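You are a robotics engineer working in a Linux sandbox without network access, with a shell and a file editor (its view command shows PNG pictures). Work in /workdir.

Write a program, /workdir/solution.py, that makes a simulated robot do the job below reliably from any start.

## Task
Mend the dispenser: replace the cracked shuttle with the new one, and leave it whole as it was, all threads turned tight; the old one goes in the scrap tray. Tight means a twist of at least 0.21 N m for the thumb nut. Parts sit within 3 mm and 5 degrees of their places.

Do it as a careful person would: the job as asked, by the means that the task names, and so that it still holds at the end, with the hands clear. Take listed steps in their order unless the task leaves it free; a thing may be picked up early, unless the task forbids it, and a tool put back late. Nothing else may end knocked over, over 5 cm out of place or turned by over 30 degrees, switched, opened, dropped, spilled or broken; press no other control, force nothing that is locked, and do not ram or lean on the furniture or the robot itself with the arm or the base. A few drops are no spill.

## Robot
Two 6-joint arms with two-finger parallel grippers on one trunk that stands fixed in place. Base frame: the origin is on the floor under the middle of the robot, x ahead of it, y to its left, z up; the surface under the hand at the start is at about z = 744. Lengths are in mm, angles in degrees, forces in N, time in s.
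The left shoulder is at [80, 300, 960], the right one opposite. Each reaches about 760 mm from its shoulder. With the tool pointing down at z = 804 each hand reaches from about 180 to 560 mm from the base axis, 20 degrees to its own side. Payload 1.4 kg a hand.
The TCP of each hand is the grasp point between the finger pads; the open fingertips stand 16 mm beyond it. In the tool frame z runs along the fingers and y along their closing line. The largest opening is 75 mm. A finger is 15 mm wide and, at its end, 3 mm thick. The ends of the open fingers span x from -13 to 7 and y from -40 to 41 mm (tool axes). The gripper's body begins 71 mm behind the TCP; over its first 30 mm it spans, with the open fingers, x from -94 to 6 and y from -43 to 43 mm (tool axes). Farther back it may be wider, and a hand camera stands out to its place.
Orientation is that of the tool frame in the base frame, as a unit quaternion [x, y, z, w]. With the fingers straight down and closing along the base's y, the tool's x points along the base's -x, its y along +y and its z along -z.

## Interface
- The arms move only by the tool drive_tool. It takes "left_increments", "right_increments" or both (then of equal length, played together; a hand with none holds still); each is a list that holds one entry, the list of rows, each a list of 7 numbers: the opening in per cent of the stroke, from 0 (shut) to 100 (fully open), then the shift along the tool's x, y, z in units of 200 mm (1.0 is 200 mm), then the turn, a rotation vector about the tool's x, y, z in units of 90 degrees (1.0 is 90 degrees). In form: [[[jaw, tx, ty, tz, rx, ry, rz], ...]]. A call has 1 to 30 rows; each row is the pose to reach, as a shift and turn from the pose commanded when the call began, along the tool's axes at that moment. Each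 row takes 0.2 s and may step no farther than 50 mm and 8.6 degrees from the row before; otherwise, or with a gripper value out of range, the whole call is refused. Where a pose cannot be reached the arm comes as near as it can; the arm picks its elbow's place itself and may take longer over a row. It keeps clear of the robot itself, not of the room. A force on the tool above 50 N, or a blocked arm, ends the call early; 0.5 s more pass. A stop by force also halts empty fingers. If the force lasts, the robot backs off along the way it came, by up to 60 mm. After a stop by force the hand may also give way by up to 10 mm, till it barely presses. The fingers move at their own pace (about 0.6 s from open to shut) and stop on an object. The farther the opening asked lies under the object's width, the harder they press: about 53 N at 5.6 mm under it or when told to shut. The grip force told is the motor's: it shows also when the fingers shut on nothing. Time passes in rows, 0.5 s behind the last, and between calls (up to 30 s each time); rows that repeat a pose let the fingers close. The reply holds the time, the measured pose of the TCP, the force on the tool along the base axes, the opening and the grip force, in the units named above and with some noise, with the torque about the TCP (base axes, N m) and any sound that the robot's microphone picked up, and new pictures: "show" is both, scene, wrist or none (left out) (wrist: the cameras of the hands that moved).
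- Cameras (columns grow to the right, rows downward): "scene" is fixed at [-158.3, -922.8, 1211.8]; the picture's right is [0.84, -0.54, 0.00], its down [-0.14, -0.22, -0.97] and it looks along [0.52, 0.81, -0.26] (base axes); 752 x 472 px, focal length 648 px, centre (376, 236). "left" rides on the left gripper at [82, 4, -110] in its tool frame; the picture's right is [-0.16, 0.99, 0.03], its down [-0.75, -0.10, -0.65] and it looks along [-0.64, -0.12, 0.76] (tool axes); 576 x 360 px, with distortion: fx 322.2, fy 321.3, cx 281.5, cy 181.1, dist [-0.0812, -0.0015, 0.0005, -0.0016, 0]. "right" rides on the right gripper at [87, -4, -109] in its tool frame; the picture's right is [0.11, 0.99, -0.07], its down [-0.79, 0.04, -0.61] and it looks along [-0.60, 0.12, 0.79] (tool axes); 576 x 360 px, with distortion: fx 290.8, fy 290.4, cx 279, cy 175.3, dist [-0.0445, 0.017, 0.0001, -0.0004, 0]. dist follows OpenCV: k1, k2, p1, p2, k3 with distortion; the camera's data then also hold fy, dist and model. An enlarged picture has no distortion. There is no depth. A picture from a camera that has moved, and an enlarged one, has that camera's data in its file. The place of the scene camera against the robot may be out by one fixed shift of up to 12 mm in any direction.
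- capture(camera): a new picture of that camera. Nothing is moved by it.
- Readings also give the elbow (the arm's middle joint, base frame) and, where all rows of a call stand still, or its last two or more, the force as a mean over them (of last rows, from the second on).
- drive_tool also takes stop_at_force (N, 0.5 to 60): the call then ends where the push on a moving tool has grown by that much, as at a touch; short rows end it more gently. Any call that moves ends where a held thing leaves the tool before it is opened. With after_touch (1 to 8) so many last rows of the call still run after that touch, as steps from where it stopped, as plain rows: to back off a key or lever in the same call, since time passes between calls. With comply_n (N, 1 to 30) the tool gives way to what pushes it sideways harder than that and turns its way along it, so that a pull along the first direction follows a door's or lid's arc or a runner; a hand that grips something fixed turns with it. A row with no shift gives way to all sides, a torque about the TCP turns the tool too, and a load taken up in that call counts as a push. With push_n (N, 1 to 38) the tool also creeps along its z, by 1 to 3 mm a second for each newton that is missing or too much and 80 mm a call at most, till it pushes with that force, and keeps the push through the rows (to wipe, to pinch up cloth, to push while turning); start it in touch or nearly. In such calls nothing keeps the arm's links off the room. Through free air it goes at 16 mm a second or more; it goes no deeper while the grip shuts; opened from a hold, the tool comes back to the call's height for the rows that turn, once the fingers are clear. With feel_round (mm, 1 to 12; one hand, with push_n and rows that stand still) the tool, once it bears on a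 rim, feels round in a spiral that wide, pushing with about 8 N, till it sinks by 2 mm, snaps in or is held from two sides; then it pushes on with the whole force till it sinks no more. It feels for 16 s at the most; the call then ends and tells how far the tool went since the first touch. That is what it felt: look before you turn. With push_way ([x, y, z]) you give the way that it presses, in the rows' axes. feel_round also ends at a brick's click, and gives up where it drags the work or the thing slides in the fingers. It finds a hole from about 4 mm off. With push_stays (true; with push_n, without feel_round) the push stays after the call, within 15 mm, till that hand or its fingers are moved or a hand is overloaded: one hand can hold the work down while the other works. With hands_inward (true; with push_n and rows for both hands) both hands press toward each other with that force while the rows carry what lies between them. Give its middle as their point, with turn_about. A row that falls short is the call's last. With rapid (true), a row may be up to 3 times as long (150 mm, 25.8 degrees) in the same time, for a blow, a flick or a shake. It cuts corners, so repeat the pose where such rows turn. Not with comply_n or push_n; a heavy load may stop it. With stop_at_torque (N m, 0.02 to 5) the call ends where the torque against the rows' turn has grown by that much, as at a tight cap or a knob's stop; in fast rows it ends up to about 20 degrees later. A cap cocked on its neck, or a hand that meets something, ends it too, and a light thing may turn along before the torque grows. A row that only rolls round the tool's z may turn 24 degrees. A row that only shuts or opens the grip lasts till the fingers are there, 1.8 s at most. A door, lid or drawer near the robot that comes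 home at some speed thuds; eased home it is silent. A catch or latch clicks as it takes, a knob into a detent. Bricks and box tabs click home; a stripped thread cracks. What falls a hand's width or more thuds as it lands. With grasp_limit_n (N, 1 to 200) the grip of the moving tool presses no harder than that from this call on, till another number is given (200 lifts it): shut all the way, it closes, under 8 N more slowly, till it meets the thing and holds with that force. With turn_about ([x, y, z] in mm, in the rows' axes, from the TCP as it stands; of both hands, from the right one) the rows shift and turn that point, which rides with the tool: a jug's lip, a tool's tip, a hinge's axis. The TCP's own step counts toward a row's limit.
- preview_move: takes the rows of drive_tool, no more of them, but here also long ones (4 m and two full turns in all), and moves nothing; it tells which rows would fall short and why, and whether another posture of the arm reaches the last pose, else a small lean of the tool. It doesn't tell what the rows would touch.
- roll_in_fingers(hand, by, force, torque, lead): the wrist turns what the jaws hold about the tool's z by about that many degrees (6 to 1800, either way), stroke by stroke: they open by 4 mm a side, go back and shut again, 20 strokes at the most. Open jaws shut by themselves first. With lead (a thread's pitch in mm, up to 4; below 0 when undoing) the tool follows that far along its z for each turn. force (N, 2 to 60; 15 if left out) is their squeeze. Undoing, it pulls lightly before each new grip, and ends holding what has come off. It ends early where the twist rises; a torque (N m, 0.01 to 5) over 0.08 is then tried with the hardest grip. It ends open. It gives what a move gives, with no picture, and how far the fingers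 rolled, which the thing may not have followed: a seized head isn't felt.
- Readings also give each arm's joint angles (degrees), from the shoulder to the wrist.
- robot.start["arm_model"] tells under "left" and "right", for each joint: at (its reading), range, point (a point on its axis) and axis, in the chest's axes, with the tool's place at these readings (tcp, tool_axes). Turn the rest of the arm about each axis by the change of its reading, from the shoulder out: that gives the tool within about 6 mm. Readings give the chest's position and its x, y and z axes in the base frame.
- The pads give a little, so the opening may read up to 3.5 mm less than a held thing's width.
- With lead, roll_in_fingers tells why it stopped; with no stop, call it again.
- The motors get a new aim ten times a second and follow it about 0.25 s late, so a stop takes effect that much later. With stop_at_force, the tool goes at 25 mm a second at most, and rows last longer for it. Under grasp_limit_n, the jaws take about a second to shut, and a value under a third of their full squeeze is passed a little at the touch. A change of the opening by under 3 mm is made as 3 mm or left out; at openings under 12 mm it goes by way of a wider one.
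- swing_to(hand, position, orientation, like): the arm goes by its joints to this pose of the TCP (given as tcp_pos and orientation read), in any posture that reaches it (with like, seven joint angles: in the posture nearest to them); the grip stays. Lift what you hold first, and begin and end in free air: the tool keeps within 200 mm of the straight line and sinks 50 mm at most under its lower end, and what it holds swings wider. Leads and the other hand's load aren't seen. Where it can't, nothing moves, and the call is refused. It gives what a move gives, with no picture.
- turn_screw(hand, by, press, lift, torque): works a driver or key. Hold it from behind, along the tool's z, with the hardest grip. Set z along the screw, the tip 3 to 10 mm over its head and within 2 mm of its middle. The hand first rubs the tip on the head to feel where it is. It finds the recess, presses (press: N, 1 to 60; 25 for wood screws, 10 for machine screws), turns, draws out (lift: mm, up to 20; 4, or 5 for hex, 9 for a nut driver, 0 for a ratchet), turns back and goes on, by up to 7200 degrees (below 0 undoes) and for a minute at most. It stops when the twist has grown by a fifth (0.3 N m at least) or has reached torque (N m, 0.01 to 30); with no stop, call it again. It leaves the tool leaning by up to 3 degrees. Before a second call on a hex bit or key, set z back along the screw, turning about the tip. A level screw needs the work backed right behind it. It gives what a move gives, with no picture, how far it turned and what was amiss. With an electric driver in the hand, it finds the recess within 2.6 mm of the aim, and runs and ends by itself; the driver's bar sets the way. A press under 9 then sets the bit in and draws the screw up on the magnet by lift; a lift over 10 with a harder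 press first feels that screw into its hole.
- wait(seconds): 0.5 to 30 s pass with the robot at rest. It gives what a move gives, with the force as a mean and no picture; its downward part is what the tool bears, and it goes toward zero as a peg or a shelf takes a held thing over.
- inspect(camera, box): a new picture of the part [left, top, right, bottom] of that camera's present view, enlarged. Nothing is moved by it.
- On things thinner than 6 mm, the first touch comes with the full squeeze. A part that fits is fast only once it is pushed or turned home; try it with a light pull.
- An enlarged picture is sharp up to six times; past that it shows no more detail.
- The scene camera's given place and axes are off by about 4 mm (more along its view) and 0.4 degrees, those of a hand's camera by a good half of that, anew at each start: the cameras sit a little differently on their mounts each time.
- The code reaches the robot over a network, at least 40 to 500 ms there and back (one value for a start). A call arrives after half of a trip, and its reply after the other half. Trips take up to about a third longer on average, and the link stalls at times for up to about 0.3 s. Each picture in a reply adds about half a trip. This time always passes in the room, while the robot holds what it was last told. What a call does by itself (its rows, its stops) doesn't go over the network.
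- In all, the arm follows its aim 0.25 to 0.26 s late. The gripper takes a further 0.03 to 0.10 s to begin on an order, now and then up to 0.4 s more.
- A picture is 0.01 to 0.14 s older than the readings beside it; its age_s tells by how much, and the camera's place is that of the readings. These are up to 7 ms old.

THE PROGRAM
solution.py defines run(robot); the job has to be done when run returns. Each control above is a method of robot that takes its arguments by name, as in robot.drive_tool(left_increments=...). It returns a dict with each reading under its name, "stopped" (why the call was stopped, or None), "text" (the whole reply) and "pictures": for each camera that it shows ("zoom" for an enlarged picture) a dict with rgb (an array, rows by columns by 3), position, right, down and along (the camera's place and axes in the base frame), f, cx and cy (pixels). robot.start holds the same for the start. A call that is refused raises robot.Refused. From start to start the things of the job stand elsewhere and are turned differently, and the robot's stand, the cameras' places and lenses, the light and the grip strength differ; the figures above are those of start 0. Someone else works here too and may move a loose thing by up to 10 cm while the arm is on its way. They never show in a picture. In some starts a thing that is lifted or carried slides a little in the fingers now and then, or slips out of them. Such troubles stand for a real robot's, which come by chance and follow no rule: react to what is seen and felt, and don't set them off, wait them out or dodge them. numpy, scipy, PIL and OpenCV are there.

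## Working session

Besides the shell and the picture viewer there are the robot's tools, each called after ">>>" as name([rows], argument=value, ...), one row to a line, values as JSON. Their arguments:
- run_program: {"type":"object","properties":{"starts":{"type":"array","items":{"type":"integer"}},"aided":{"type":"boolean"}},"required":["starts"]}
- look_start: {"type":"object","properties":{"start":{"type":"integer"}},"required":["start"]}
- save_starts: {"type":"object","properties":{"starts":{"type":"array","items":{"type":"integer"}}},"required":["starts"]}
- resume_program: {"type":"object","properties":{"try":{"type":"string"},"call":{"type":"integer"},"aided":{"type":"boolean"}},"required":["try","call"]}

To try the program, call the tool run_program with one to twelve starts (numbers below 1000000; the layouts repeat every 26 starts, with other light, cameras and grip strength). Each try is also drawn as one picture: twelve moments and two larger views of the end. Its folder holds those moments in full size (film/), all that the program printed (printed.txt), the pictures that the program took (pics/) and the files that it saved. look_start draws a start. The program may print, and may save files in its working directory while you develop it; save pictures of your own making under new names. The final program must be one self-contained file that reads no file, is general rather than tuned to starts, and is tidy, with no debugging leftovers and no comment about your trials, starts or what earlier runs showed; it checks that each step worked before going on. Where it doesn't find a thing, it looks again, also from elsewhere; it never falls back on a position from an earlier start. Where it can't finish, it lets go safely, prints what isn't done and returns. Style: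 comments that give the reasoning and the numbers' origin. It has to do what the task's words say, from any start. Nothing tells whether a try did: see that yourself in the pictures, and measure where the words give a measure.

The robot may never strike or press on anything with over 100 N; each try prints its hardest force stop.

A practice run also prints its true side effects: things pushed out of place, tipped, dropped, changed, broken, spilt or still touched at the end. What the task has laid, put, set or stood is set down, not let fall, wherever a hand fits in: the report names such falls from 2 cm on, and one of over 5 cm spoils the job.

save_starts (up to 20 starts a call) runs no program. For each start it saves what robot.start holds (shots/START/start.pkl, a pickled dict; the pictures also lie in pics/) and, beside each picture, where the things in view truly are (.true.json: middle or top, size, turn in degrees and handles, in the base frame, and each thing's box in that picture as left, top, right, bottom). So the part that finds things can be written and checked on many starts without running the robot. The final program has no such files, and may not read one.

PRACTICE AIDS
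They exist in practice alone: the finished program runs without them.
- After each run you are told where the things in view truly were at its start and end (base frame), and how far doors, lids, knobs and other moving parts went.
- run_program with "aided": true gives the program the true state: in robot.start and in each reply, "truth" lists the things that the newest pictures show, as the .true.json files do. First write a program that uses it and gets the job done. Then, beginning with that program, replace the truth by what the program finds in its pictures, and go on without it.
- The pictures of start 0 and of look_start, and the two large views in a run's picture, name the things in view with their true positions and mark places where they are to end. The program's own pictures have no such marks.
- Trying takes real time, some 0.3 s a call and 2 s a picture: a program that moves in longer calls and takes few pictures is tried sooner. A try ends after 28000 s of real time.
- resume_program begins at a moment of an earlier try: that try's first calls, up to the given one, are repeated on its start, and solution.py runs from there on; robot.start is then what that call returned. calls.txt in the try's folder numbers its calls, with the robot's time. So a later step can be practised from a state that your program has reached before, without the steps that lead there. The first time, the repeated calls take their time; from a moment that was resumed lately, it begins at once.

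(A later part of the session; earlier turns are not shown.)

```bash
cd /workdir && cat lib/j_job.py
```

```text
# ---------------------------------------------------------------------------
# The shuttles
# ---------------------------------------------------------------------------

# A shuttle's depth is how far its nose is inside the channel. Its stop is behind the guide plate from 60 on.
HOME, PAST, OUT = CHANNEL_END - MOUTH, 69., -14.
# The stop needs the plate 11 mm up; at 19 the top plate would come off the rods.
STOP, LIFT = 11., 15.7
OFF_KNOB = np.array([0., -12., 32.])  # the way by which the fingers leave the knob
# The hopper leaves and meets its seat by so many mm a row, since the nuts lie loose on it.
GENTLY = 0.8


class Exchange:
    """Two hands at the dispenser: the holder raises the hopper by an end of its guide plate, along the rods,
    while the puller slides a shuttle through under it by the knob."""

    def __init__(self, scene, shuttle):
        self.scene, self.shuttle, options = scene, shuttle, []
        self.weight, self.sag = 2., 0.  # of the hopper; the weight (N) is a low guess
        for self.holder, self.end, self.tilt in itertools.product(scene.arms, (-1, 1), (66, 61, 56)):
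            options += [(self.course(grasp)[0], self.holder, self.end, self.tilt, grasp) for grasp in self.knob_grasps()]
        self.ease, self.holder, self.end, self.tilt, self.grasp = max(options, key=lambda option: option[0])
        log('EXCHANGE', self.ease, self.holder.side, self.end, self.tilt, 0)  #DBG
        if self.ease < 0.1:
            raise Trouble("the two hands can't both get at the dispenser as it stands")

    @property
    def puller(self):
        return self.scene.other(self.holder)

    def knob_grasps(self):
        """Any steeper, and the fingers' heels meet the top plate; any flatter, and the camera meets the table."""
        return [hand_at((0, -52 * self.scene.size, 8), 90, tilt) for tilt in (42, 45, 48)]

    def plate_grasp(self):
        """As near the hopper's middle as the palm can get before it meets the top plate."""
        size = self.scene.size
        return hand_at(((74 - 0.7 * self.tilt) * size * self.end, 0, GUIDE_SEAT * size + 1), 90 + 90 * self.end, self.tilt)

    def station(self, depth, pitch, height=0., aside=0., yaw=0.):
        """A shuttle's pose on its way. With its knob raised (pitch), the hand clears the robot's stand.

        The deeper it is, the less it may slant, or its back would stand higher under the plate than its stop.
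        """
        scene, pitch = self.scene, min(pitch, np.interp(depth, (12, 50, PAST), (20, 11, 0)))
        nose = scene.at(0, MOUTH + depth - NOSE_HEIGHT * math.sin(math.radians(pitch)), CHANNEL_FLOOR)
        return nose @ upright((aside, 0, height), yaw) @ pose(about(0, -pitch)) @ shift(y=-NOSE * scene.size)

    def depth(self):
        nose = apply(inv(self.scene.base.where()) @ self.shuttle.where(), self.scene.size * np.array([0, NOSE, NOSE_HEIGHT]))
        return nose[1] / self.scene.size - MOUTH

    def at_home(self, grasp):
        """The merit of the puller's coming to the knob of a shuttle that is home."""
        scene, T = self.scene, self.station(HOME, 0) @ grasp
        with scene.hopper.supposed(scene.at(z=0)):
            room = scene.room(self.puller, scene.old, scene.new, alone=True)
        return room.merit([T, shift(*scene.base.where()[:3, :3] @ OFF_KNOB) @ T], SHUTTLE_WIDTH * scene.size)

    def course(self, grasp):
        """The merit of the puller's whole way with this grasp, and the pitch to do it with."""
        scene = self.scene
        holding = scene.room(self.holder, scene.base, self.shuttle, *scene.mounted(), alone=True)
        grips = [scene.at(x * self.end, 0, z) @ self.plate_grasp() for x, z in ((0, LIFT), (0, 0), (45, 20))]
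        hold = holding.merit(grips, scene.hopper.width + 14)
        if hold <= 0:
            return hold, 0
        with scene.hopper.supposed(scene.at(z=LIFT)):
            room = scene.room(self.puller, scene.old, scene.new, alone=True)
        room.other = self.holder.balls(self.holder.angles_for(grips[0]), scene.hopper.width)

        def merit(pitch):
            poses = [self.station(depth, pitch) @ grasp for depth in (OUT, 12, 30, 50, 60, PAST)]
            return min(room.merit(poses, SHUTTLE_WIDTH * scene.size), 1) - pitch / 100

        way, best = max((merit(pitch), pitch) for pitch in range(0, 21, 4))
        return min(hold, self.at_home(grasp), way), best

    def merit(self, arm, grasp):
        return self.course(grasp)[0] if arm is self.puller and from_the_front(grasp) else 0.

    def hold_up(self):
        """Raise the hopper by finding its weight. Pulled up by position alone it would stick, then jump."""
        scene, arm = self.scene, self.holder
        raised = scene.at(z=LIFT + self.sag)
        goal, point = raised @ inv(scene.hopper.local), apply(raised, GUIDE_SEAT * scene.size * UP)
        softness = np.radians(SOFTNESS) @ arm.levers(goal, point)[:, 2] ** 2
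        miss = (raised - scene.hopper.where())[2, 3]
        for _ in range(14):
            if miss > LIFT / 2:
                arm.move(goal, GENTLY, self.weight * UP, point)
            else:
                arm.glide(goal, 5, self.weight * UP, point, 0.8)
            scene.feel_load(scene.hopper)
            miss = (raised - scene.hopper.where())[2, 3]
            log('LIFT', self.weight, miss, softness)  #DBG
            if abs(miss) < 0.7:
                return
            self.weight = min(self.weight + 0.75 * min(miss, 9) / softness, 9)
        if abs(miss) > 2:
            raise Trouble("the hopper doesn't rise as it should")

    def lift(self):
        scene = self.scene
        way_out, rest = scene.base.where()[:3, :3] @ [45 * self.end, 0, 20], scene.hopper.local
        scene.take(self.holder, scene.hopper, self.plate_grasp(), 14, way_out)
        # The rods keep the plate in place, so here it is the hand that the grip has squared up.
        scene.look(self.holder)
        scene.hopper.put(scene.base.where() @ rest, self.holder)
        self.hold_up()
        scene.look(self.holder)  # under load the hand lies lower than it is read
        self.hold_up()

    def check_gap(self, views):
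        """The puller's camera looks straight into the gap. If the plate has sagged in the holder's fingers,
        which the rods allow by some 6 degrees, it is held that much higher."""
        scene, level = self.scene, self.scene.hopper.where()
        scene.feel_load(scene.hopper)
        with scene.hopper.supposed(level):
            pads = apply(self.holder.where(), PADS)
            seen = scene.refine(views, scene.hopper, (0.3, 0.05, 1.2, 0.05, 4, 0.05), pads, MATCH + 0.08)
            sag = np.clip(apply(level - scene.hopper.where(), GUIDE_SEAT * scene.size * UP)[2], -2, 6)
        log('GAP', seen, sag)  #DBG
        if seen and abs(sag - self.sag) > 1:
            self.sag = sag
            self.hold_up()

    def take_knob(self):
        scene, shuttle = self.scene, self.shuttle
        scene.stand_by(self.holder)
        scene.take(self.puller, shuttle, self.grasp, 18, scene.base.where()[:3, :3] @ OFF_KNOB)
        # The channel keeps the shuttle level and square, so here it is the hand that the grip has moved.
        place = self.station(self.depth(), 0)
        scene.look(self.puller)
        shuttle.put(place, self.puller)

    def slide(self, goal, height):
        """Slide the held shuttle to a depth in stages, each too short to drag the dispenser if it is blocked."""
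        shuttle = self.shuttle
        pitch, start = self.course(inv(shuttle.local))[1], self.depth()
        for depth in np.linspace(start, goal, math.ceil(abs(goal - start) / 21) + 1)[1:]:
            way = self.scene.base.where()[:3, 1] * np.sign(depth - self.depth())
            for push in (0, 1.2, 2.5):
                lag = self.puller.glide(self.station(depth, pitch, height) @ inv(shuttle.local), 6, push * way, tremor=0.7) @ way
                self.scene.feel_load(shuttle)
                log('SLIDE', depth, push, lag)  #DBG
                if lag < 5:
                    break
            else:
                raise Trouble(f"the {shuttle.name} sticks {HOME - self.depth():.0f} mm from home")

    @contextlib.contextmanager
    def raised(self, retreat):
        """Keep the hopper up for the shuttle. After trouble that goes back, lest the plate come down on its stop."""
        self.lift()
        try:
            yield
        except Trouble:
            if self.puller.holds(self.shuttle.width):
                self.slide(retreat, 1)
            raise
        self.scene.lower_hopper()

    def draw_out(self):
        scene, old = self.scene, self.scene.old
        self.take_knob()
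        if self.depth() > PAST:
            self.slide(PAST, 0.5)
        with self.raised(PAST):
            self.check_gap(scene.look(self.puller))
            self.slide(OUT, 1)
            scene.see_load(scene.look(self.holder), old)
            if self.depth() > -2:
                self.slide(OUT, 1)
        self.puller.way_out = 5 * UP

    def from_the_side(self):
        """The puller's camera sees little but the knob. The holder's shows how the new shuttle lies in the fingers.

        Sideways the pads hold it true to 1.5 mm at the nose, which is better than this view could tell.
        """
        scene, new, view = self.scene, self.scene.new, self.scene.look(self.holder)[0]
        scene.feel_load(new)
        T, share = fit_in_patch(view, view.teal(), new.body, new.where(), (0.05, 3, 3, 6, 0.05, 0.05),
                                [scene.base.placed(), scene.hopper.placed()], apply(self.puller.where(), PADS))
        log('SIDE', share, offset(np.eye(4), inv(new.where()) @ T)); overlay('side', view, [(new.body, T)], scene.placed(new))  #DBG
        if share < 0.4:
            raise Trouble("the new shuttle isn't seen in the fingers")
        new.put(T, self.puller)

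    def enter(self):
        """Bring the new shuttle's nose into the channel, which is only 2 mm wider.

        So it comes aslant: one corner goes in with room to spare, then sideways to its wall, which guides the rest.
        """
        scene, arm, new = self.scene, self.puller, self.scene.new
        self.from_the_side()
        room, (merit, pitch) = scene.room(arm, new), self.course(inv(new.local))
        if merit <= 0:
            raise Trouble("the new shuttle has slid too far in the fingers")

        def at(depth, height, aside, yaw):
            return self.station(depth, pitch, height, aside, yaw) @ inv(new.local)

        yaw = max((10, -10, 6, -6, 2, -2), key=lambda angle: abs(angle) / 40 + np.tanh(
            2 * room.merit([at(depth, 2, 0, angle) for depth in (-10, 5)], new.width)))
        side = np.sign(yaw)
        # The stop has under 5 mm of headroom, so several heights are tried.
        for height in (2.2, 3.4, 1., 2.2, 4.6, -0.2):
            arm.settle(at(-11, height, -6 * side, yaw))
            self.check_gap(scene.look(arm, scene.at(0, MOUTH, GUIDE_SEAT + 6)[:3, 3], 100))
            self.from_the_side()
            arm.settle(at(-7, height, -6 * side, yaw), 1.2)
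            log('NOSE', yaw, (inv(self.station(0, pitch)) @ new.where() @ [0, NOSE * scene.size, 0, 1])[:3] - [0, NOSE * scene.size, 0])  #DBG
            for depth, aside, slant in ((2, -6, 1), (5, 7, 1), (12, 3, 0.3), (20, 0, 0)):
                arm.glide(at(depth, height, aside * side, slant * yaw), 4, tremor=0.8)
                scene.feel_load(new)
                log('ENTER', height, depth, (inv(self.station(0, pitch)) @ new.where() @ [0, NOSE * scene.size, 0, 1])[:3] - [0, NOSE * scene.size, 0])  #DBG
                if self.depth() < depth - 6:
                    break
            else:
                return
        raise Trouble("the new shuttle doesn't go into the channel")

    def slide_in(self):
        scene, arm, new = self.scene, self.puller, self.scene.new
        if new.carrier is scene.base:
            self.take_knob()
        else:
            scene.bring(new, self.merit, [(1.5, grasp) for grasp in self.knob_grasps()])
            scene.go(arm, self.station(OUT - 12, self.course(inv(new.local))[1], 6) @ inv(new.local))
            scene.look(arm)
            arm.way_out = 5 * UP
        if self.depth() < PAST - 5:
            with self.raised(OUT):
                if self.depth() < 5:
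                    self.enter()
                self.slide(PAST, 1.5)
                scene.refine(scene.look(self.holder) + scene.look(arm), new, IN_CHANNEL)
                if self.depth() < PAST - 4:
                    self.slide(PAST + 2, 1)
        # The channel's end wall is the shuttle's place. The push against it stays under the 7 N that move the dispenser.
        self.slide(HOME - 5, 0.5)
        arm.glide(self.station(HOME + 1.5, 0) @ inv(new.local), 4, 2 * scene.base.where()[:3, 1], tremor=0.6)
        scene.leave_in_channel(new)
        scene.see(arm, new)
        log('HOME', self.depth() - HOME)  #DBG
        if new.carrier is not scene.base or self.depth() < HOME - 1.6:
            raise Trouble("the new shuttle isn't home")


# ---------------------------------------------------------------------------
# The job
# ---------------------------------------------------------------------------

class Job(Handling):
    """Each step goes on from wherever the things are, so it can be tried again after trouble."""

    scrapped = False

    def lower_hopper(self):
        arm, propped = self.hopper.carrier, False
        with contextlib.suppress(Trouble):
            self.feel_load(self.hopper)
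            # It comes to rest on the stop if a shuttle has slipped from the fingers half way.
            propped = arm.move(self.base.where() @ inv(self.hopper.local), GENTLY)[2] < -STOP / 2
            log('LOWERED', (self.hopper.where() - self.base.where())[2, 3])  #DBG
        self.hopper.put(self.at(z=STOP * propped), self.base)
        arm.release(self.hopper.width + 14)
        self.stand_by(arm)

    def leave_in_channel(self, shuttle):
        arm, depth = shuttle.carrier, (inv(self.base.where()) @ shuttle.where())[1, 3]
        shuttle.put(self.at(z=CHANNEL_FLOOR) @ shift(y=min(depth, CHANNEL_END - NOSE)), self.base)
        arm.release(shuttle.width + 18)
        arm.way_out = self.base.where()[:3, :3] @ OFF_KNOB
        arm.leave()

    def in_channel(self, shuttle):
        x, y, z = apply(inv(self.at(0, MOUTH, CHANNEL_FLOOR)) @ shuttle.where(), [0, NOSE * self.size, 0])
        return abs(x) < 8 and abs(z) < 10 and 10 < y < 110

    def turning_hold(self, angle):
        """The best hold on the sides of the top plate for turning the dispenser: (merit, arm, grasp)."""
        base, options = self.base, []
        ends = base.where(), base.where() @ pose(about(2, angle))
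        for arm, way, tilt in itertools.product(self.arms, (1, -1), range(9, 60, 8)):
            grasp, merit = hand_at((-8 * way, 0, (NUT_SEAT - 8) * self.size), 90 - 90 * way, tilt), 1.
            for T in ends:
                with base.supposed(T):
                    room = self.room(arm, self.top, alone=True)
                merit = min(merit, room.merit([shift(z=z) @ T @ grasp for z in (0, 40)], base.width + 14))
            options.append((merit - abs(tilt - 25) / 200, arm, grasp))
        return max(options, key=lambda option: option[0])

    def turn_dispenser(self, angle):
        """Turn it on the spot. The nuts have to be on."""
        base, goal = self.base, self.base.where() @ pose(about(2, angle))
        merit, arm, grasp = self.turning_hold(angle)
        log('STAND', merit, arm.side, angle)  #DBG
        if merit <= 0:
            raise Trouble("neither arm can turn the dispenser")
        self.stand_by(self.other(arm))
        self.take(arm, base, grasp, 14, 32 * UP)
        relief = 8 * UP  # about half its weight, so that it slides easily
        try:
            arm.move(arm.where(), 5, relief)
            arm.glide(goal @ inv(base.local), 5, relief)
            arm.move(shift(z=(goal - base.where())[2, 3]) @ arm.where(), 5)
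        finally:
            middle = apply(base.where(), NUT_SEAT * self.size * UP)
            base.put(upright((*middle[:2], self.table), bearing(base.where()[:3, 0])))
            arm.release(base.width + 14)
        arm.leave()
        self.look(arm)
        log('STOOD', offset(base.where(), goal))  #DBG
        if abs(offset(base.where(), goal)[5]) > 8:
            raise Trouble("the dispenser hasn't turned with the hand")

    def make_room(self):
        """If the hands can hardly both get at the dispenser as it stands, turn it, and no farther than need be."""
        start, room = self.base.where(), self.room(self.arms[0], self.base, *self.mounted(), alone=True)

        def spare(angle):
            """It is to leave room for fingers round other things."""
            dots = apply(start @ pose(about(2, angle)), self.base.body.dots)
            return min(room.gaps(dots).min() - 30, on_map(self.back_room, dots).min() - 15)

        def ease(angle):
            turning = self.turning_hold(angle)[0] if angle else 1
            with self.base.supposed(start @ pose(about(2, angle))), contextlib.suppress(Trouble):
                return min(Exchange(self, self.old).ease, turning)
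            return -math.inf

        best, least = (-0.5, None), min(spare(0) - 1, 0)
        for angle in sorted(range(-90, 91, 15), key=abs):
            cost = 0.2 * (angle != 0) + abs(angle) / 200
            if 0.85 - cost > best[0] and min(map(spare, np.linspace(0, angle, 7))) > least:
                best = max(best, (min(ease(angle), 0.85) - cost, angle), key=lambda option: option[0])
        if best[1] is None:
            raise Trouble("the two hands can't both get at the dispenser, however it is turned")
        if best[1]:
            self.turn_dispenser(best[1])

    def turn_back(self):
        angle = offset(self.base.where(), self.place)[5]
        if abs(angle) > 10:
            self.turn_dispenser(angle)

    def take_off(self, nut, rod):
        hand = NutHand(self, nut, rod)
        if nut.carrier is self.base:
            hand.unscrew()
        elif nut.carrier is None:
            hand.fetch()
        if nut.carrier is not self.top:
            hand.park()

    def tray_spot(self, arm, grasp):
        """The best place in the tray for the cracked shuttle in this grasp, with its merit."""
        room, best = self.room(arm, self.old, alone=True), (0., None)
        # Held by the knob, it is let down nose first, so that the slanting fingers stay clear of the rim.
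        lie = shift(y=NOSE * self.size) @ pose(about(0, -6 * from_the_front(grasp))) @ shift(y=-(NOSE + 3) * self.size)
        for end, turn, x, y in itertools.product((0, 180), (0, -12, 12, -24, 24), (0, -12, 12), (0, -6, 6)):
            spot = self.tray.where() @ upright((x, y, TRAY_FLOOR), end + turn) @ lie
            at_rim = apply(spot, self.old.body.dots) * [1, 1, 0] + (self.tray.where()[2, 3] + TRAY_RIM - 2) * UP
            merit = min((room.gaps(at_rim).min() - 4) / 12, 1.5)
            if merit > best[0]:
                best = max(best, (min(merit, room.merit([spot @ grasp, shift(*HOVER) @ spot @ grasp], self.old.width + 12)), spot),
                           key=lambda option: option[0])
        return best[0] - 0.15, best[1]

    def scrap(self):
        old = self.old
        if old.carrier is self.base:
            Exchange(self, old).draw_out()
        for thing in (old, self.tray):
            if not thing.known():
                self.seek(thing)
        if self.scrapped and self.in_tray():
            return
        # If it has merely fallen into the tray, one try is made to take it up and lay it down properly.
        self.scrapped = self.in_tray()
        arm = self.bring(old, lambda a, grasp: self.tray_spot(a, grasp)[0])
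        self.stand_by(self.other(arm))
        self.go(arm, shift(*HOVER) @ self.tray_spot(arm, inv(old.local))[1] @ inv(old.local))
        views = [self.picture(arm)]
        blind = from_the_front(inv(old.local))
        if not blind:
            self.see_load(views, old)
        if not self.refine(views, self.tray, (6, 6, 3, 0.7, 0.7, 2)):
            self.tray.lose()
            raise Trouble("the scrap tray isn't where it was")
        spot = self.tray_spot(arm, inv(old.local))[1]
        if spot is None:
            raise Trouble("the hand can't get into the scrap tray")
        try:
            self.set_down(old, spot, 12, HOVER, 20 if blind else 10)  # unseen, its nose may have drooped
        except Trouble:
            self.tray.lose()
            raise
        self.scrapped = True
        self.face(arm, self.tray.where()[:3, 3], 0, 0, 300)
        views = [self.picture(arm)]
        self.refine(views, self.tray, (6, 6, 3, 0.7, 0.7, 2))
        if not self.refine(views, old, (8, 8, 4, 6, 2, 5), old.where()[:3, 3]) and not self.note(old, views):
            old.lose()
        if not self.in_tray():
            raise Trouble("the cracked shuttle isn't seen lying flat in the scrap tray")

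    def in_tray(self):
        if not self.old.known() or self.old.carrier or lean(self.old.where()) > 9:  # on the rim it leans by 13
            return False
        corners = apply(inv(self.tray.where()) @ self.old.where(), self.old.body.starts)
        return (np.abs(corners[:, :2]) < self.tray.body.starts[:, :2].max(0) + 6).all()

    def put_on(self, nut, rod):
        hand = NutHand(self, nut, rod)
        if nut.carrier is self.base:
            hand.approach(hand.middle)
        else:
            if nut.carrier is hand.arm:
                hand.park()  # after trouble it is gripped anew
            hand.fetch()
            hand.set_on_rod()
        hand.run_down()
        hand.let_go()

    def level(self, hands):
        """Bring both nuts to bear with the top plate level.

        The plate is a seesaw on the hopper. Tipped, it loads the lower nut three times as much as the other, so
        that one stops at once while the other turns on and on. Level, it stops both after a short turn.
        """
        last = math.inf
        for hand in 12 * hands:
            turned = hand.wring(SNUG, 150, 5)
            if max(last, turned) < 25:
                return
            if turned < 4:
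                hand.slacken(30)
            last = turned
        raise Trouble("the thumb nuts don't come to bear")

    def tighten(self):
        """By turns. From snug to tight is about 25 degrees, and a stop comes late: hence short, slow strokes."""
        hands = [NutHand(self, nut, rod) for nut, rod in zip(self.nuts, (-ROD_X, ROD_X))][::-1]
        self.level(hands)
        # Poor pads slip before TIGHT is reached. The nuts must then at least withstand what is asked.
        for twist in [TIGHT] * 6 + [ASKED]:
            if max(hand.wring(twist, 27, 2) for hand in hands) < math.inf:
                break
        else:
            raise Trouble("the thumb nuts don't get tight")
        if max(hand.rise for hand in hands) > 3:
            raise Trouble("the thumb nuts are tight, but the top plate sits too high")

    def back_off(self):
        """After trouble: note what has been lost, let go of what is fast in the dispenser, and lay a shuttle aside."""
        if self.hopper.carrier in self.arms:
            self.lower_hopper()
        for arm in self.arms:
            load = next((t for t in self.things if t.carrier is arm), None)
            if load in (self.old, self.new) and self.in_channel(load):
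                self.leave_in_channel(load)
            elif load is None or not arm.holds(load.width):
                if load is not None:
                    load.lose()
                if arm.opening == 0:
                    arm.release(min(max(arm.width(), 25) + 15, STROKE))
                arm.leave()
        for shuttle in (self.old, self.new):
            if shuttle.carrier in self.arms:
                self.lay_aside(shuttle)

    def give_up(self):
        for thing in (*self.nuts, self.old, self.new):
            with contextlib.suppress(Trouble):
                if thing.carrier in self.arms:
                    self.lay_aside(thing)
        self.fold()

    def fold(self):
        for arm in self.arms:
            with contextlib.suppress(Trouble):
                self.stand_by(arm)

    def steps(self):
        rods = list(zip(("first", "second"), self.nuts, (-ROD_X, ROD_X)))
        return ([("finding the things", self.survey), ("making room for the hands", self.make_room)]
                + [(f"taking off the {name} nut", functools.partial(self.take_off, *rod)) for name, *rod in rods]
                + [("scrapping the cracked shuttle", self.scrap),
                   ("fitting the new shuttle", lambda: Exchange(self, self.new).slide_in())]
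                + [(f"putting back the {name} nut", functools.partial(self.put_on, *rod)) for name, *rod in rods]
                + [("turning the dispenser back", self.turn_back), ("tightening the nuts", self.tighten)])

    def attempt(self, name, step):
        for _ in range(10):
            try:
                step()
                return True
            except Trouble as trouble:
                print(f"Trouble in {name}: {trouble}.")
                log('TROUBLE', name, trouble)  #DBG
            for _ in range(3):
                with contextlib.suppress(Trouble):
                    self.back_off()
                    break
        return False


def run(robot):
    job = Job(robot)
    steps = job.steps()
    while steps and job.attempt(*steps[0]):
        steps.pop(0)
    if steps:
        job.give_up()
        print("Not done: " + "; ".join(name for name, _ in steps) + ".")
    else:
        job.fold()
        print("Done: the new shuttle is in, both nuts are tight, and the cracked shuttle lies in the scrap tray.")
```

```bash
cd /workdir && cat lib/a_geometry.py lib/g_scene.py
```

```text
import contextlib
import functools
import itertools
import math

import cv2
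import numpy as np
from scipy.ndimage import binary_fill_holes, distance_transform_edt, map_coordinates
from scipy.optimize import least_squares
from scipy.spatial.distance import cdist
from scipy.spatial.transform import Rotation


class Trouble(Exception):
    """A step did not work; the text says what was seen or felt."""


# ---------------------------------------------------------------------------
# Poses (4 x 4 matrices, mm and degrees)
# ---------------------------------------------------------------------------

def rot(vector):
    return Rotation.from_rotvec(np.radians(vector)).as_matrix()


def rotvec(R):
    return np.degrees(Rotation.from_matrix(R[:3, :3]).as_rotvec())


def about(axis, angle):
    """Rotation about x (0), y (1) or z (2)."""
    c, s = math.cos(math.radians(angle)), math.sin(math.radians(angle))
    i, j = (axis + 1) % 3, (axis + 2) % 3
    R = np.eye(3)
    R[i, i], R[i, j], R[j, i], R[j, j] = c, -s, s, c
    return R


def pose(R, p=(0, 0, 0)):
    T = np.eye(4)
    T[:3, :3], T[:3, 3] = R, p
    return T


def shift(x=0., y=0., z=0.):
    return pose(np.eye(3), (x, y, z))


def upright(p, yaw):
    return pose(about(2, yaw), p)


def inv(T):
    return pose(T[:3, :3].T, -T[:3, :3].T @ T[:3, 3])


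def apply(T, points):
    return np.asarray(points, float) @ T[:3, :3].T + T[:3, 3]


def nudged(T, step, pivot=None):
    """T shifted by step[:3] and turned by step[3:] about a pivot (its own origin if none)."""
    pivot = T[:3, 3] if pivot is None else pivot
    R = rot(step[3:])
    return pose(R @ T[:3, :3], R @ (T[:3, 3] - pivot) + pivot + step[:3])


def offset(T, goal):
    """The step that nudged() needs to bring T to the goal."""
    return np.r_[goal[:3, 3] - T[:3, 3], rotvec(goal[:3, :3] @ T[:3, :3].T)]


def norm(v):
    return float(np.linalg.norm(v))


def wrap(angle):
    return (angle + 180) % 360 - 180


def bearing(v):
    return math.degrees(math.atan2(v[1], v[0]))


def lean(T):
    """Angle of the z axis from upright."""
    return math.degrees(math.acos(np.clip(T[2, 2], -1, 1)))


def hand_axes(heading, tilt):
    """Tool axes with a level closing line, the fingers tilted from straight down toward the heading."""
    return about(2, heading) @ about(1, 180 - tilt)


# ---------------------------------------------------------------------------
# Kinematics
# ---------------------------------------------------------------------------

class Linkage:
    """Closed-form kinematics of an arm, with the lengths and ranges of robot.start["arm_model"].

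    The six angles are: azimuth, three pitches (each 0 when straight on), wrist yaw, roll.
    """

    def __init__(self, start, side):
        model = start["arm_model"][side]
        point, axis = np.array(model["point"]), np.array(model["axis"])
        wrist = point[5] + axis[5] * ((point[6] - point[5]) @ axis[5])
        self.root = np.r_[point[0, :2], point[1, 2] + start["chest position"][2]]
        self.crank = norm((point[1] - point[0])[:2])
        self.lengths = [norm(point[3] - point[1]), norm(point[4] - point[3]), norm(wrist - point[4])]
        self.hand = np.array(model["tool_axes"]) @ (model["tcp"] - wrist) * [1, 0, 1]
        # The forearm is cranked, so the elbow's and the wrist's readings differ from the plain bends.
        upper, fore = point[3] - point[1], point[4] - point[3]
        cranked = model["at"][3] - math.degrees(math.acos(upper @ fore / norm(upper) / norm(fore)))
        span = np.array(model["range"])
        turn = np.abs(span[0]).min()
        self.limits = np.array([[-turn, turn], span[1], [0, span[3, 1] - cranked],
                                span[4] + cranked, span[5] - 90, span[6]])

    def frames(self, q):
        """Poses of shoulder, elbow, wrist pitch joint, wrist point and tool."""
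        R = about(2, q[0])
        p = self.root + self.crank * R[:, 0]
        chain = []
        for angle, length in zip(q[1:4], self.lengths):
            R = R @ about(1, angle)
            chain.append(pose(R, p))
            p = p + length * R[:, 2]
        chain.append(pose(R, p))
        R = R @ about(0, q[4]) @ about(2, q[5])
        return chain + [pose(R, p + R @ self.hand)]

    def tool(self, q):
        return self.frames(q)[-1]

    def angles(self, T):
        """Joint angles for a tool pose. Beyond reach the elbow's comes out below zero."""
        upper, fore, link = self.lengths
        w = T[:3, 3] - T[:3, :3] @ self.hand - self.root
        azimuth = bearing(w)
        R = about(2, -azimuth) @ T[:3, :3]
        pitch = math.atan2(R[0, 2], R[2, 2]) % (2 * math.pi)
        out = math.hypot(w[0], w[1]) - self.crank - link * math.sin(pitch)
        up = w[2] - link * math.cos(pitch)
        c = (out ** 2 + up ** 2 - upper ** 2 - fore ** 2) / (2 * upper * fore)
        elbow = math.acos(max(c, -1)) if c < 1 else -math.sqrt(2 * (c - 1))
        shoulder = math.atan2(out, up) - math.atan2(fore * math.sin(elbow), upper + fore * math.cos(elbow))
        return np.r_[azimuth, np.degrees([shoulder, elbow, pitch - shoulder - elbow,
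                                          math.asin(np.clip(-R[1, 2], -1, 1)), math.atan2(R[1, 0], R[1, 1])])]

    def slack(self, q):
        """Degrees left to the nearest end. A nearly straight elbow counts as near an end."""
        room = np.minimum(q - self.limits[:, 0], self.limits[:, 1] - q)
        return min(room.min(), (q[2] - 12) / 2)
# ---------------------------------------------------------------------------
# What the robot believes, and how it keeps that true by looking
# ---------------------------------------------------------------------------

# A shape that lies on its thing finds 0.65 to 0.95 of its edges; a stray fit finds under 0.45.
MATCH = 0.52


class Scene:
    def __init__(self, robot):
        self.link = Link(robot)
        self.arms = [Arm(self.link, side) for side in ("left", "right")]
        self.base = Thing("dispenser")
        self.hopper = Thing("hopper", self.base, np.eye(4))
        self.top = Thing("top plate", self.hopper, np.eye(4))
        self.nuts = [Thing("thumb nut", self.base, colour=BRASS) for _ in range(2)]
        self.old = Thing("cracked shuttle", self.base, colour=STRAW)
        self.new = Thing("new shuttle", colour=TEAL)
        self.tray = Thing("scrap tray")
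        self.things = [self.base, self.hopper, self.top, *self.nuts, self.old, self.new, self.tray]
        self.table = 744.  # the robot's data give this to a centimetre; calibrate() measures it
        self.size = self.place = self.tray_measures = None
        self.table_room = self.back_room = np.full(MAP.shape[:2], 100.)  # until the table is charted
        self.resize(1.)

    def resize(self, size):
        self.size, parts = size, Parts(size)
        self.base.body, self.hopper.body, self.top.body = parts.base, parts.guide, parts.top
        self.base.width = self.hopper.width = PLATE_WIDTH * size
        for nut, x in zip(self.nuts, (-ROD_X, ROD_X)):
            nut.body, nut.width, nut.local = parts.nut, NUT_WIDTH * size, shift(x * size, 0, NUT_SEAT * size)
        for shuttle in (self.old, self.new):
            shuttle.body, shuttle.width = parts.shuttle, SHUTTLE_WIDTH * size
        self.old.local = shift(0, (CHANNEL_END - NOSE) * size, CHANNEL_FLOOR * size)

    def at(self, x=0., y=0., z=0.):
        """The frame of a landmark on the dispenser."""
        return self.base.where() @ shift(x * self.size, y * self.size, z * self.size)

    def other(self, arm):
        return self.arms[arm is self.arms[0]]

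    def mounted(self):
        return [t for t in self.things if t.carrier]

    def placed(self, *besides):
        return [t.placed() for t in self.things if t.known() and t not in besides]

    def room(self, arm, *besides, alone=False):
        return Room(self, arm, besides, alone)

    # ---- going about ----

    def go(self, arm, goal, opening=None):
        """Travel through free air."""
        arm.leave()
        arm.trim = np.zeros(6)
        if norm((goal - arm.where())[:3, 3]) > 120:
            arm.residue = np.zeros(6)
        arm.opening = arm.opening if opening is None else opening
        arm.play(self.room(arm).path(goal, max(arm.opening, arm.width())))
        if norm((goal - arm.where())[:3, 3]) > 25:
            arm.relax()
            raise Trouble(f"something holds the {arm.side} arm up")

    def stand_by(self, arm):
        """Fold the arm, out of the other one's way and with the fingers over anything on the table."""
        heading = math.copysign(25, arm.linkage.root[1])
        spot = arm.linkage.root + 210 * about(2, heading)[:, 0]
        goal = hand_at((*spot[:2], self.table + 270), heading, 10)
        if norm((goal - arm.where())[:3, 3]) > 30:
            self.go(arm, goal)

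    def face(self, arm, point, turn, tilt, distance):
        """Look between the open fingertips at a place, from as nearly that side and distance as the arm can."""
        room, azimuth, eye = self.room(arm), bearing(point - arm.linkage.root), arm.mount[:3, 3]
        for part, farther, flatter in itertools.product((1, 0.75, 0.5, 0.25), (0, 50, 120), (0, 10, 20, 30)):
            R = hand_axes(azimuth + part * turn, tilt + flatter)
            goal = pose(R, point - R @ (eye + (TIP - eye) * (distance + farther) / norm(TIP - eye)))
            if (arm.slack(goal) > 6 and on_map(self.back_room, goal[:3, 3]) > 40
                    and room.clearances(arm.angles_for(goal), STROKE).min() > 28):
                self.go(arm, goal, STROKE)
                return True
        return False

    # ---- looking ----

    def picture(self, arm, *enlarged):
        view, other = arm.picture(*enlarged), self.other(arm)
        keep_view(view)  #DBG
        points, radii = other.balls(other.angles(), other.width())
        for pixel, radius, depth in zip(view.project(points), radii, apply(inv(view.camera), points)[:, 2]):
            if depth > 2 * radius:
                cv2.circle(view.clear, pixel.astype(int).tolist(), int((radius + 3) * view.focal[0] / depth), 0, -1)
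        return view

    def overviews(self, arms):
        """Pictures of the table from high up, one place after another. The fingers hide another part in each."""
        for (x, y, heading), opening in zip([(300, 230, -25), (300, 230, 5), (370, 130, -45), (330, 130, -5),
                                             (260, 330, -10), (300, 230, 35)], itertools.cycle((STROKE, 15))):
            for arm in arms:
                side = np.sign(arm.linkage.root[1])
                goals = [hand_at((x, side * y, self.table + 275), side * heading, tilt) for tilt in (5, 12, 20, 30)]
                self.go(arm, max(goals, key=lambda goal: min(arm.slack(goal), 3)), opening)
                yield arm, self.picture(arm)

    def spot_dispenser(self, view):
        frame = self.base.local
        self.base.local = np.eye(4)
        bodies = [t.placed() for t in self.things if t.known() and isinstance(t.carrier, Thing) or t is self.base]
        self.base.local = frame
        guesses = [upright((*middle, self.table), direction + turn)
                   for middle, direction, length, width in patches(view, view.coloured(RED), self.table + NUT_SEAT)
                   if 60 < length < 200 and 20 < width < 110 for turn in range(0, 360, 15)]
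        if frame is not None:
            # The camera may be rolled by some degrees, and nearer or farther than it is read.
            middle = apply(frame, 80 * UP)
            ray = middle - view.camera[:3, 3]
            guesses += [nudged(frame, np.r_[farther * ray, roll * ray / norm(ray)], middle)
                        for farther in (-0.05, 0, 0.05) for roll in (-6, -3, 0, 3, 6)]
            guesses += [frame @ pose(about(2, turn)) for turn in range(-35, 36, 10)]
        return find(view, bodies, guesses, (20, 20, 20, 4, 4, 10), [], reach=50)[1:]

    def crowded(self, thing, T):
        """Whether something else is in the way of a thing's lying flat on the table there."""
        dots = apply(T, thing.body.dots) * [1, 1, 0] + (self.table + 7) * UP
        return bool(self.room(self.arms[0], thing, alone=True).gaps(dots).min() < 3)

    def spot(self, view, thing):
        """Where a view shows a loose nut or shuttle, as find() tells it."""
        mask = view.coloured(thing.colour)
        if thing in self.nuts:
            mask &= ~view.cover([t.placed() for t in (*self.nuts, self.old) if t is not thing and t.known()], 2)
            levels = self.table + self.size * np.array([0, 9.8, GUIDE_SEAT, 74.6, NUT_SEAT])  # all it can lie on
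            guesses = [shift(*middle, z) for z in levels for middle, _, length, _ in patches(view, mask, z + 12)
                       if 15 < length < 60 and on_map(self.table_room, middle) > 0
                       and (z == self.table or norm(middle - self.base.where()[:2, 3]) < 100)]
            doubt = (8, 8, 2, 1, 1, 0.01)
        else:
            if thing is self.old:
                mask &= ~view.cover([t.placed() for t in (self.base, *self.nuts) if t.known()], 2)
            # A patch that a finger cuts short may be either end of the shuttle.
            places = [upright((*middle, self.table), direction + turn) @ shift(y=y)
                      for middle, direction, length, width in patches(view, mask, self.table + 15)
                      if 60 < length < 240 and 15 < width < 110 and on_map(self.table_room, middle) > -25
                      for turn in (-90, 90) for y in (0, -20, 20)]
            # Where it can't lie flat, it rests on the dispenser's foot or the tray's rim with an end or as a whole.
            guesses = [T @ pose(about(0, pitch), z * UP) @ lying(thing.body, roll) for T in places
                       for z, pitch in [(0, 0)] + [(12, -11), (12, 11), (20, 0)] * self.crowded(thing, T)
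                       for roll in (0, 90, 180, -90)]
            doubt = (15, 15, 4, 1.5, 1.5, 10)
        if thing.known() and thing.carrier is None:
            guesses.append(thing.where())
        return find(view, [(thing.body, np.eye(4))], guesses, doubt, self.placed(thing), thing.colour)

    def spot_tray(self, views):
        """A side may have been taken for the floor's edge beside it, so each is also tried farther in and out."""
        others = self.placed(self.tray)
        T, halves, match = find_tray(views, others, self.table)
        if match < 0.3:
            return None, 0., None
        best = fit_tray(views, T, halves, others, self.tray_measures)
        for axis, side, step in itertools.product(np.eye(2), (-1, 1), (-7, 7)):
            T, halves = best[0] @ shift(*side * step * axis), best[2][:2] + step * axis
            best = max(best, fit_tray(views, T, halves, others, self.tray_measures), key=lambda found: found[1])
        log('tray', match, halves, best[1], best[2], best[0][:3, 3], bearing(best[0][:3, 0]))  #DBG
        return best

    def how_it_lies(self, views, shuttle, T):
        """A shuttle's two ends and four faces look much alike, so all views vote on which is where.

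        The right lie leads by 30 to 60 points in a good view; what was believed before counts for 20.
        """
        body, others = shuttle.body, self.placed(shuttle)

        def votes(P):
            fits = [search([view], [(body, np.eye(4))], P, (5, 5, 3, 1, 1, 2), others, reach=12)[0] for view in views]
            points = [evidence([view], [(body, seen)], others) for view, seen in zip(views, fits)]
            believed = shuttle.known() and norm(offset(P, shuttle.where())[3:]) < 30
            return sum(points) + 20 * believed, fits[np.argmax(points)]

        place = T @ inv(lying(body, roll_of(T)))
        lies = [votes(P @ lying(body, roll)) for P in (place, place @ upright((0, 6.5 * self.size, 0), 180))
                for roll in (0, 90, 180, -90)]
        log('votes', np.round([v for v, _ in lies]))  #DBG
        best = max(lies, key=lambda lie: lie[0])[1]
        return T if norm(offset(T, best)[3:]) < 30 else best

    def note(self, thing, views):
        """Take a loose thing's place from the views. Returns whether they show it well enough."""
        if thing is self.tray:
            T, share, measures = self.spot_tray(views)
        else:
            _, T, share = max((self.spot(view, thing) for view in views), key=lambda found: found[0])
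        log('note', thing.name, share, T if T is None else (T[:3, 3], bearing(T[:3, 0])))  #DBG
        if share < MATCH + 0.08:
            thing.last_seen = T if share > MATCH - 0.1 else thing.last_seen
            return False
        if thing is self.tray:
            thing.body = tray_body(*measures)
        elif thing not in self.nuts:
            T = self.how_it_lies(views, thing, T)
        rest = lying(thing.body, roll_of(T))
        place = T @ inv(rest)
        leans = thing not in self.nuts and lean(place) > 5 and self.crowded(thing, T)
        thing.put(T if leans else upright(place[:3, 3], bearing(place[:3, 0])) @ rest)
        return True

    def seek(self, thing, earlier=()):
        """Look for a thing: where it was last, then all over the table, then with the scene camera.

        Earlier views that still hold may be given to go with the new ones.
        """
        arms = [arm for arm in self.arms if not any(t.carrier is arm for t in self.things)]

        def from_close_by():
            if thing.known():
                thing.lose()
            if thing.last_seen is None:
                return False
            point, thing.last_seen = thing.last_seen[:3, 3] * [1, 1, 0.5] + self.table / 2 * UP, None
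            for arm in sorted(arms, key=lambda a: norm(point - a.linkage.root)):
                self.stand_by(self.other(arm))
                views = [self.picture(arm) for turn in (-55, 0, 55) if self.face(arm, point, turn, 0, 340)]
                if views and self.note(thing, [*views, *earlier]):
                    return True
                self.stand_by(arm)
            return False

        def scene_view():
            yield None, View(self.link.call("capture", camera="scene")["pictures"]["scene"])

        if not from_close_by():
            for _, view in itertools.chain(self.overviews(arms), scene_view()):
                self.note(thing, [view])
                if from_close_by():
                    return
            raise Trouble(f"the {thing.name} is nowhere to be seen")

    def look(self, arm, *enlarged):
        """Take a picture, and an enlarged one if asked, and correct the hand's pose by the dispenser in them."""
        views = [self.picture(arm)] + ([self.picture(arm, *enlarged)] if enlarged else [])
        fixed = [self.base] + [self.hopper, self.top] * (self.hopper.carrier is self.base)
        place, tool = self.base.where(), arm.where()
        bodies, others = [(t.body, inv(place) @ t.where()) for t in fixed], self.placed(*fixed)
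        T, share = search(views[:1], bodies, place, (5, 5, 5, 1, 1, 2), others, tool[:3, 3])
        if share < MATCH + 0.08:
            T, share = max((T, share), self.spot_dispenser(views[0]), key=lambda found: found[1])
        if share < MATCH:
            overlay('lost', views[0], [(b, T @ P) for b, P in bodies]); log('look lost', share)  #DBG
            raise Trouble("the dispenser isn't seen where it was")
        if enlarged:
            T = fit(views, bodies, T, (1, 1, 1, 0.5, 0.5, 0.5), others, tool[:3, 3], (5, 3, 2))[0]
        # Small differences are the arm's; larger ones mean that the dispenser has moved.
        arm.residue = np.zeros(6)
        seen = arm.where() @ inv(tool) @ T
        now = upright((*apply(seen, 100 * UP)[:2], place[2, 3]), bearing(seen[:3, 0]))
        moved = np.linalg.norm(offset(place, now).reshape(2, 3), axis=1)
        if (moved > [5, 2]).any() and self.other(arm).way_out is None:
            self.base.put(now)
        arm.correct(self.base.where() @ inv(T) @ tool)
        for view in views:
            view.camera = arm.where() @ arm.mount
        log('look', arm.side, share, 'res', arm.residue, 'moved', moved)  #DBG
        if (np.linalg.norm(offset(place, T).reshape(2, 3), axis=1) > [20, 10]).any():
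            raise Trouble("the dispenser has moved")
        return views

    def refine(self, views, thing, doubt, pivot=None, least=MATCH - 0.1):
        """Fit a thing near where it is believed to be, going by the last view first. Returns whether it is there.

        A thing that may have swung about a pivot is tried at several angles about its most doubtful axis.
        """
        scale, place, found = views[-1].focal[0] / views[0].focal[0], thing.where(), []
        swing = np.r_[0, 0, 0, max(doubt[3:]) * place[:3, np.argmax(doubt[3:])]]
        for part in (0,) if pivot is None else (0, 0.8, -0.8, 1.6, -1.6):
            T, share = search(views[::-1], [(thing.body, np.eye(4))], place, doubt, self.placed(thing), pivot,
                              1 + int(3 * min(doubt[:2]) * scale), math.sqrt(scale),
                              nudged(place, part * swing, pivot))
            found.append((evidence(views, [(thing.body, T)], self.placed(thing)) * (1 - 0.06 * abs(part)), share, T))
        _, share, T = max(found, key=lambda entry: entry[0])
        log('refine', thing.name, share, offset(np.eye(4), inv(place) @ T))  #DBG
        overlay(thing.name[:3], views[-1], [(thing.body, T)], self.placed(thing))  #DBG
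        if share > least:
            thing.put(T, thing.carrier)
        return share > least

    # ---- the first look round ----

    def calibrate(self, sightings):
        """Fit the joints' offsets and the dispenser's place and size to sightings of it.

        A sighting is (share, arm, read angles, the dispenser's pose before the camera if it were of size 1).
        The offsets are a few degrees, the size within some percent, the table within a centimetre.
        Returns the worst miss, as a multiple of the usual one.
        """
        def misses(x):
            middle = shift(z=100)
            place, rows = upright(x[12:15], x[15]) @ middle, [x[:12] / 2.5, [(x[14] - 744) / 10, (x[16] - 1) / 0.05]]
            for _, arm, q, T in sightings:
                first = 6 * self.arms.index(arm)
                seen = arm.linkage.tool(q + x[first:first + 6]) @ arm.mount @ pose(T[:3, :3], x[16] * T[:3, 3])
                rows.append(offset(place, seen @ middle) / [1, 1, 1, 0.25, 0.25, 0.25] * 300 / norm(T[:3, 3]))
            return np.concatenate(rows)

        place = self.base.where()
        result = least_squares(misses, np.r_[np.zeros(12), place[:3, 3], bearing(place[:3, 0]), 1], x_scale="jac")
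        for arm, offsets in zip(self.arms, result.x[:12].reshape(2, 6)):
            arm.offsets = offsets
        self.base.put(upright(result.x[12:15], result.x[15]))
        self.table = result.x[14]
        self.resize(result.x[16])
        log('calib', result.x[:16], round(result.x[16] * 1000), 'worst', np.abs(result.fun).max())  #DBG
        return np.abs(result.fun).max()

    def survey(self):
        """Find the dispenser, measure it and the arms against each other, and find the other things."""
        for arm in self.arms:
            arm.relax()
            T = arm.where()
            if T[2, 3] < self.table + 240:
                arm.move(pose(T[:3, :3] @ about(1, -12), (*T[:2, 3], self.table + 250)), 30)
        self.base.local = self.new.local = self.tray.local = None
        overviews = ((arm, arm.angles(), arm.width(), view) for arm, view in self.overviews(self.arms))
        shots = list(itertools.islice(overviews, 4))
        for arm in self.arms:
            first = View(self.link.start["pictures"][arm.side]), self.link.start[arm.side + "_gripper_width"]
            arm.learn_mount([first] + [(view, width) for a, _, width, view in shots if a is arm])
        sightings = []

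        def sight(arm, q, view):
            view.camera = arm.pose_at(q) @ arm.mount
            T, share = self.spot_dispenser(view)
            log('sight', arm.side, share)  #DBG
            if share > MATCH + 0.08:
                self.base.put(T)
                T = inv(view.camera) @ T
                sightings.append((share, arm, q, pose(T[:3, :3], T[:3, 3] / self.size)))
                sightings.sort(key=lambda sighting: -sighting[0])
                # Where they disagree, the poorest is taken for a stray fit.
                while self.calibrate(sightings) > (8 if sightings[-1][0] > 0.7 else 4) and len(sightings) > 1:
                    sightings.pop()

        for arm, q, _, view in shots:
            sight(arm, q, view)
        while not sightings:
            shots.append(next(overviews, None))
            if shots[-1] is None:
                raise Trouble("the dispenser is nowhere to be seen")
            sight(*shots[-1][:2], shots[-1][3])
        for arm in self.arms[::-1]:
            self.stand_by(self.other(arm))
            for turn, tilt, distance in ((0, 5, 400), (-50, 15, 300), (0, 35, 300), (50, 15, 300), (0, 5, 270)):
                if self.face(arm, self.at(z=95)[:3, 3], turn, tilt, distance):
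                    shots.append((arm, arm.angles(), arm.width(), self.picture(arm)))
                    sight(arm, arm.angles(), shots[-1][3])
            if sum(sighting[1] is arm for sighting in sightings) < 3:
                raise Trouble(f"the {arm.side} camera doesn't show the dispenser well enough")
        views = [view for *_, view in shots]
        for arm, q, _, view in shots:
            view.camera = arm.pose_at(q) @ arm.mount
        self.kept = (sightings, [(a, q, w, View.__new__(View)) for a, q, w, v in shots]); [k[3].__dict__.update({a: b for a, b in v.__dict__.items() if a not in ('tone', 'edges')}) for k, v in zip(self.kept[1], views)]  #DBG
        if not self.note(self.new, views):
            self.seek(self.new)
        self.note(self.tray, views)
        self.seek(self.tray, views)
        self.tray_measures = self.tray.body.starts.max(0) - [1.5, 1.5, 0]
        self.place = self.base.where()
        self.table_room, self.back_room = chart_table(views, self.placed(), self.table)
```

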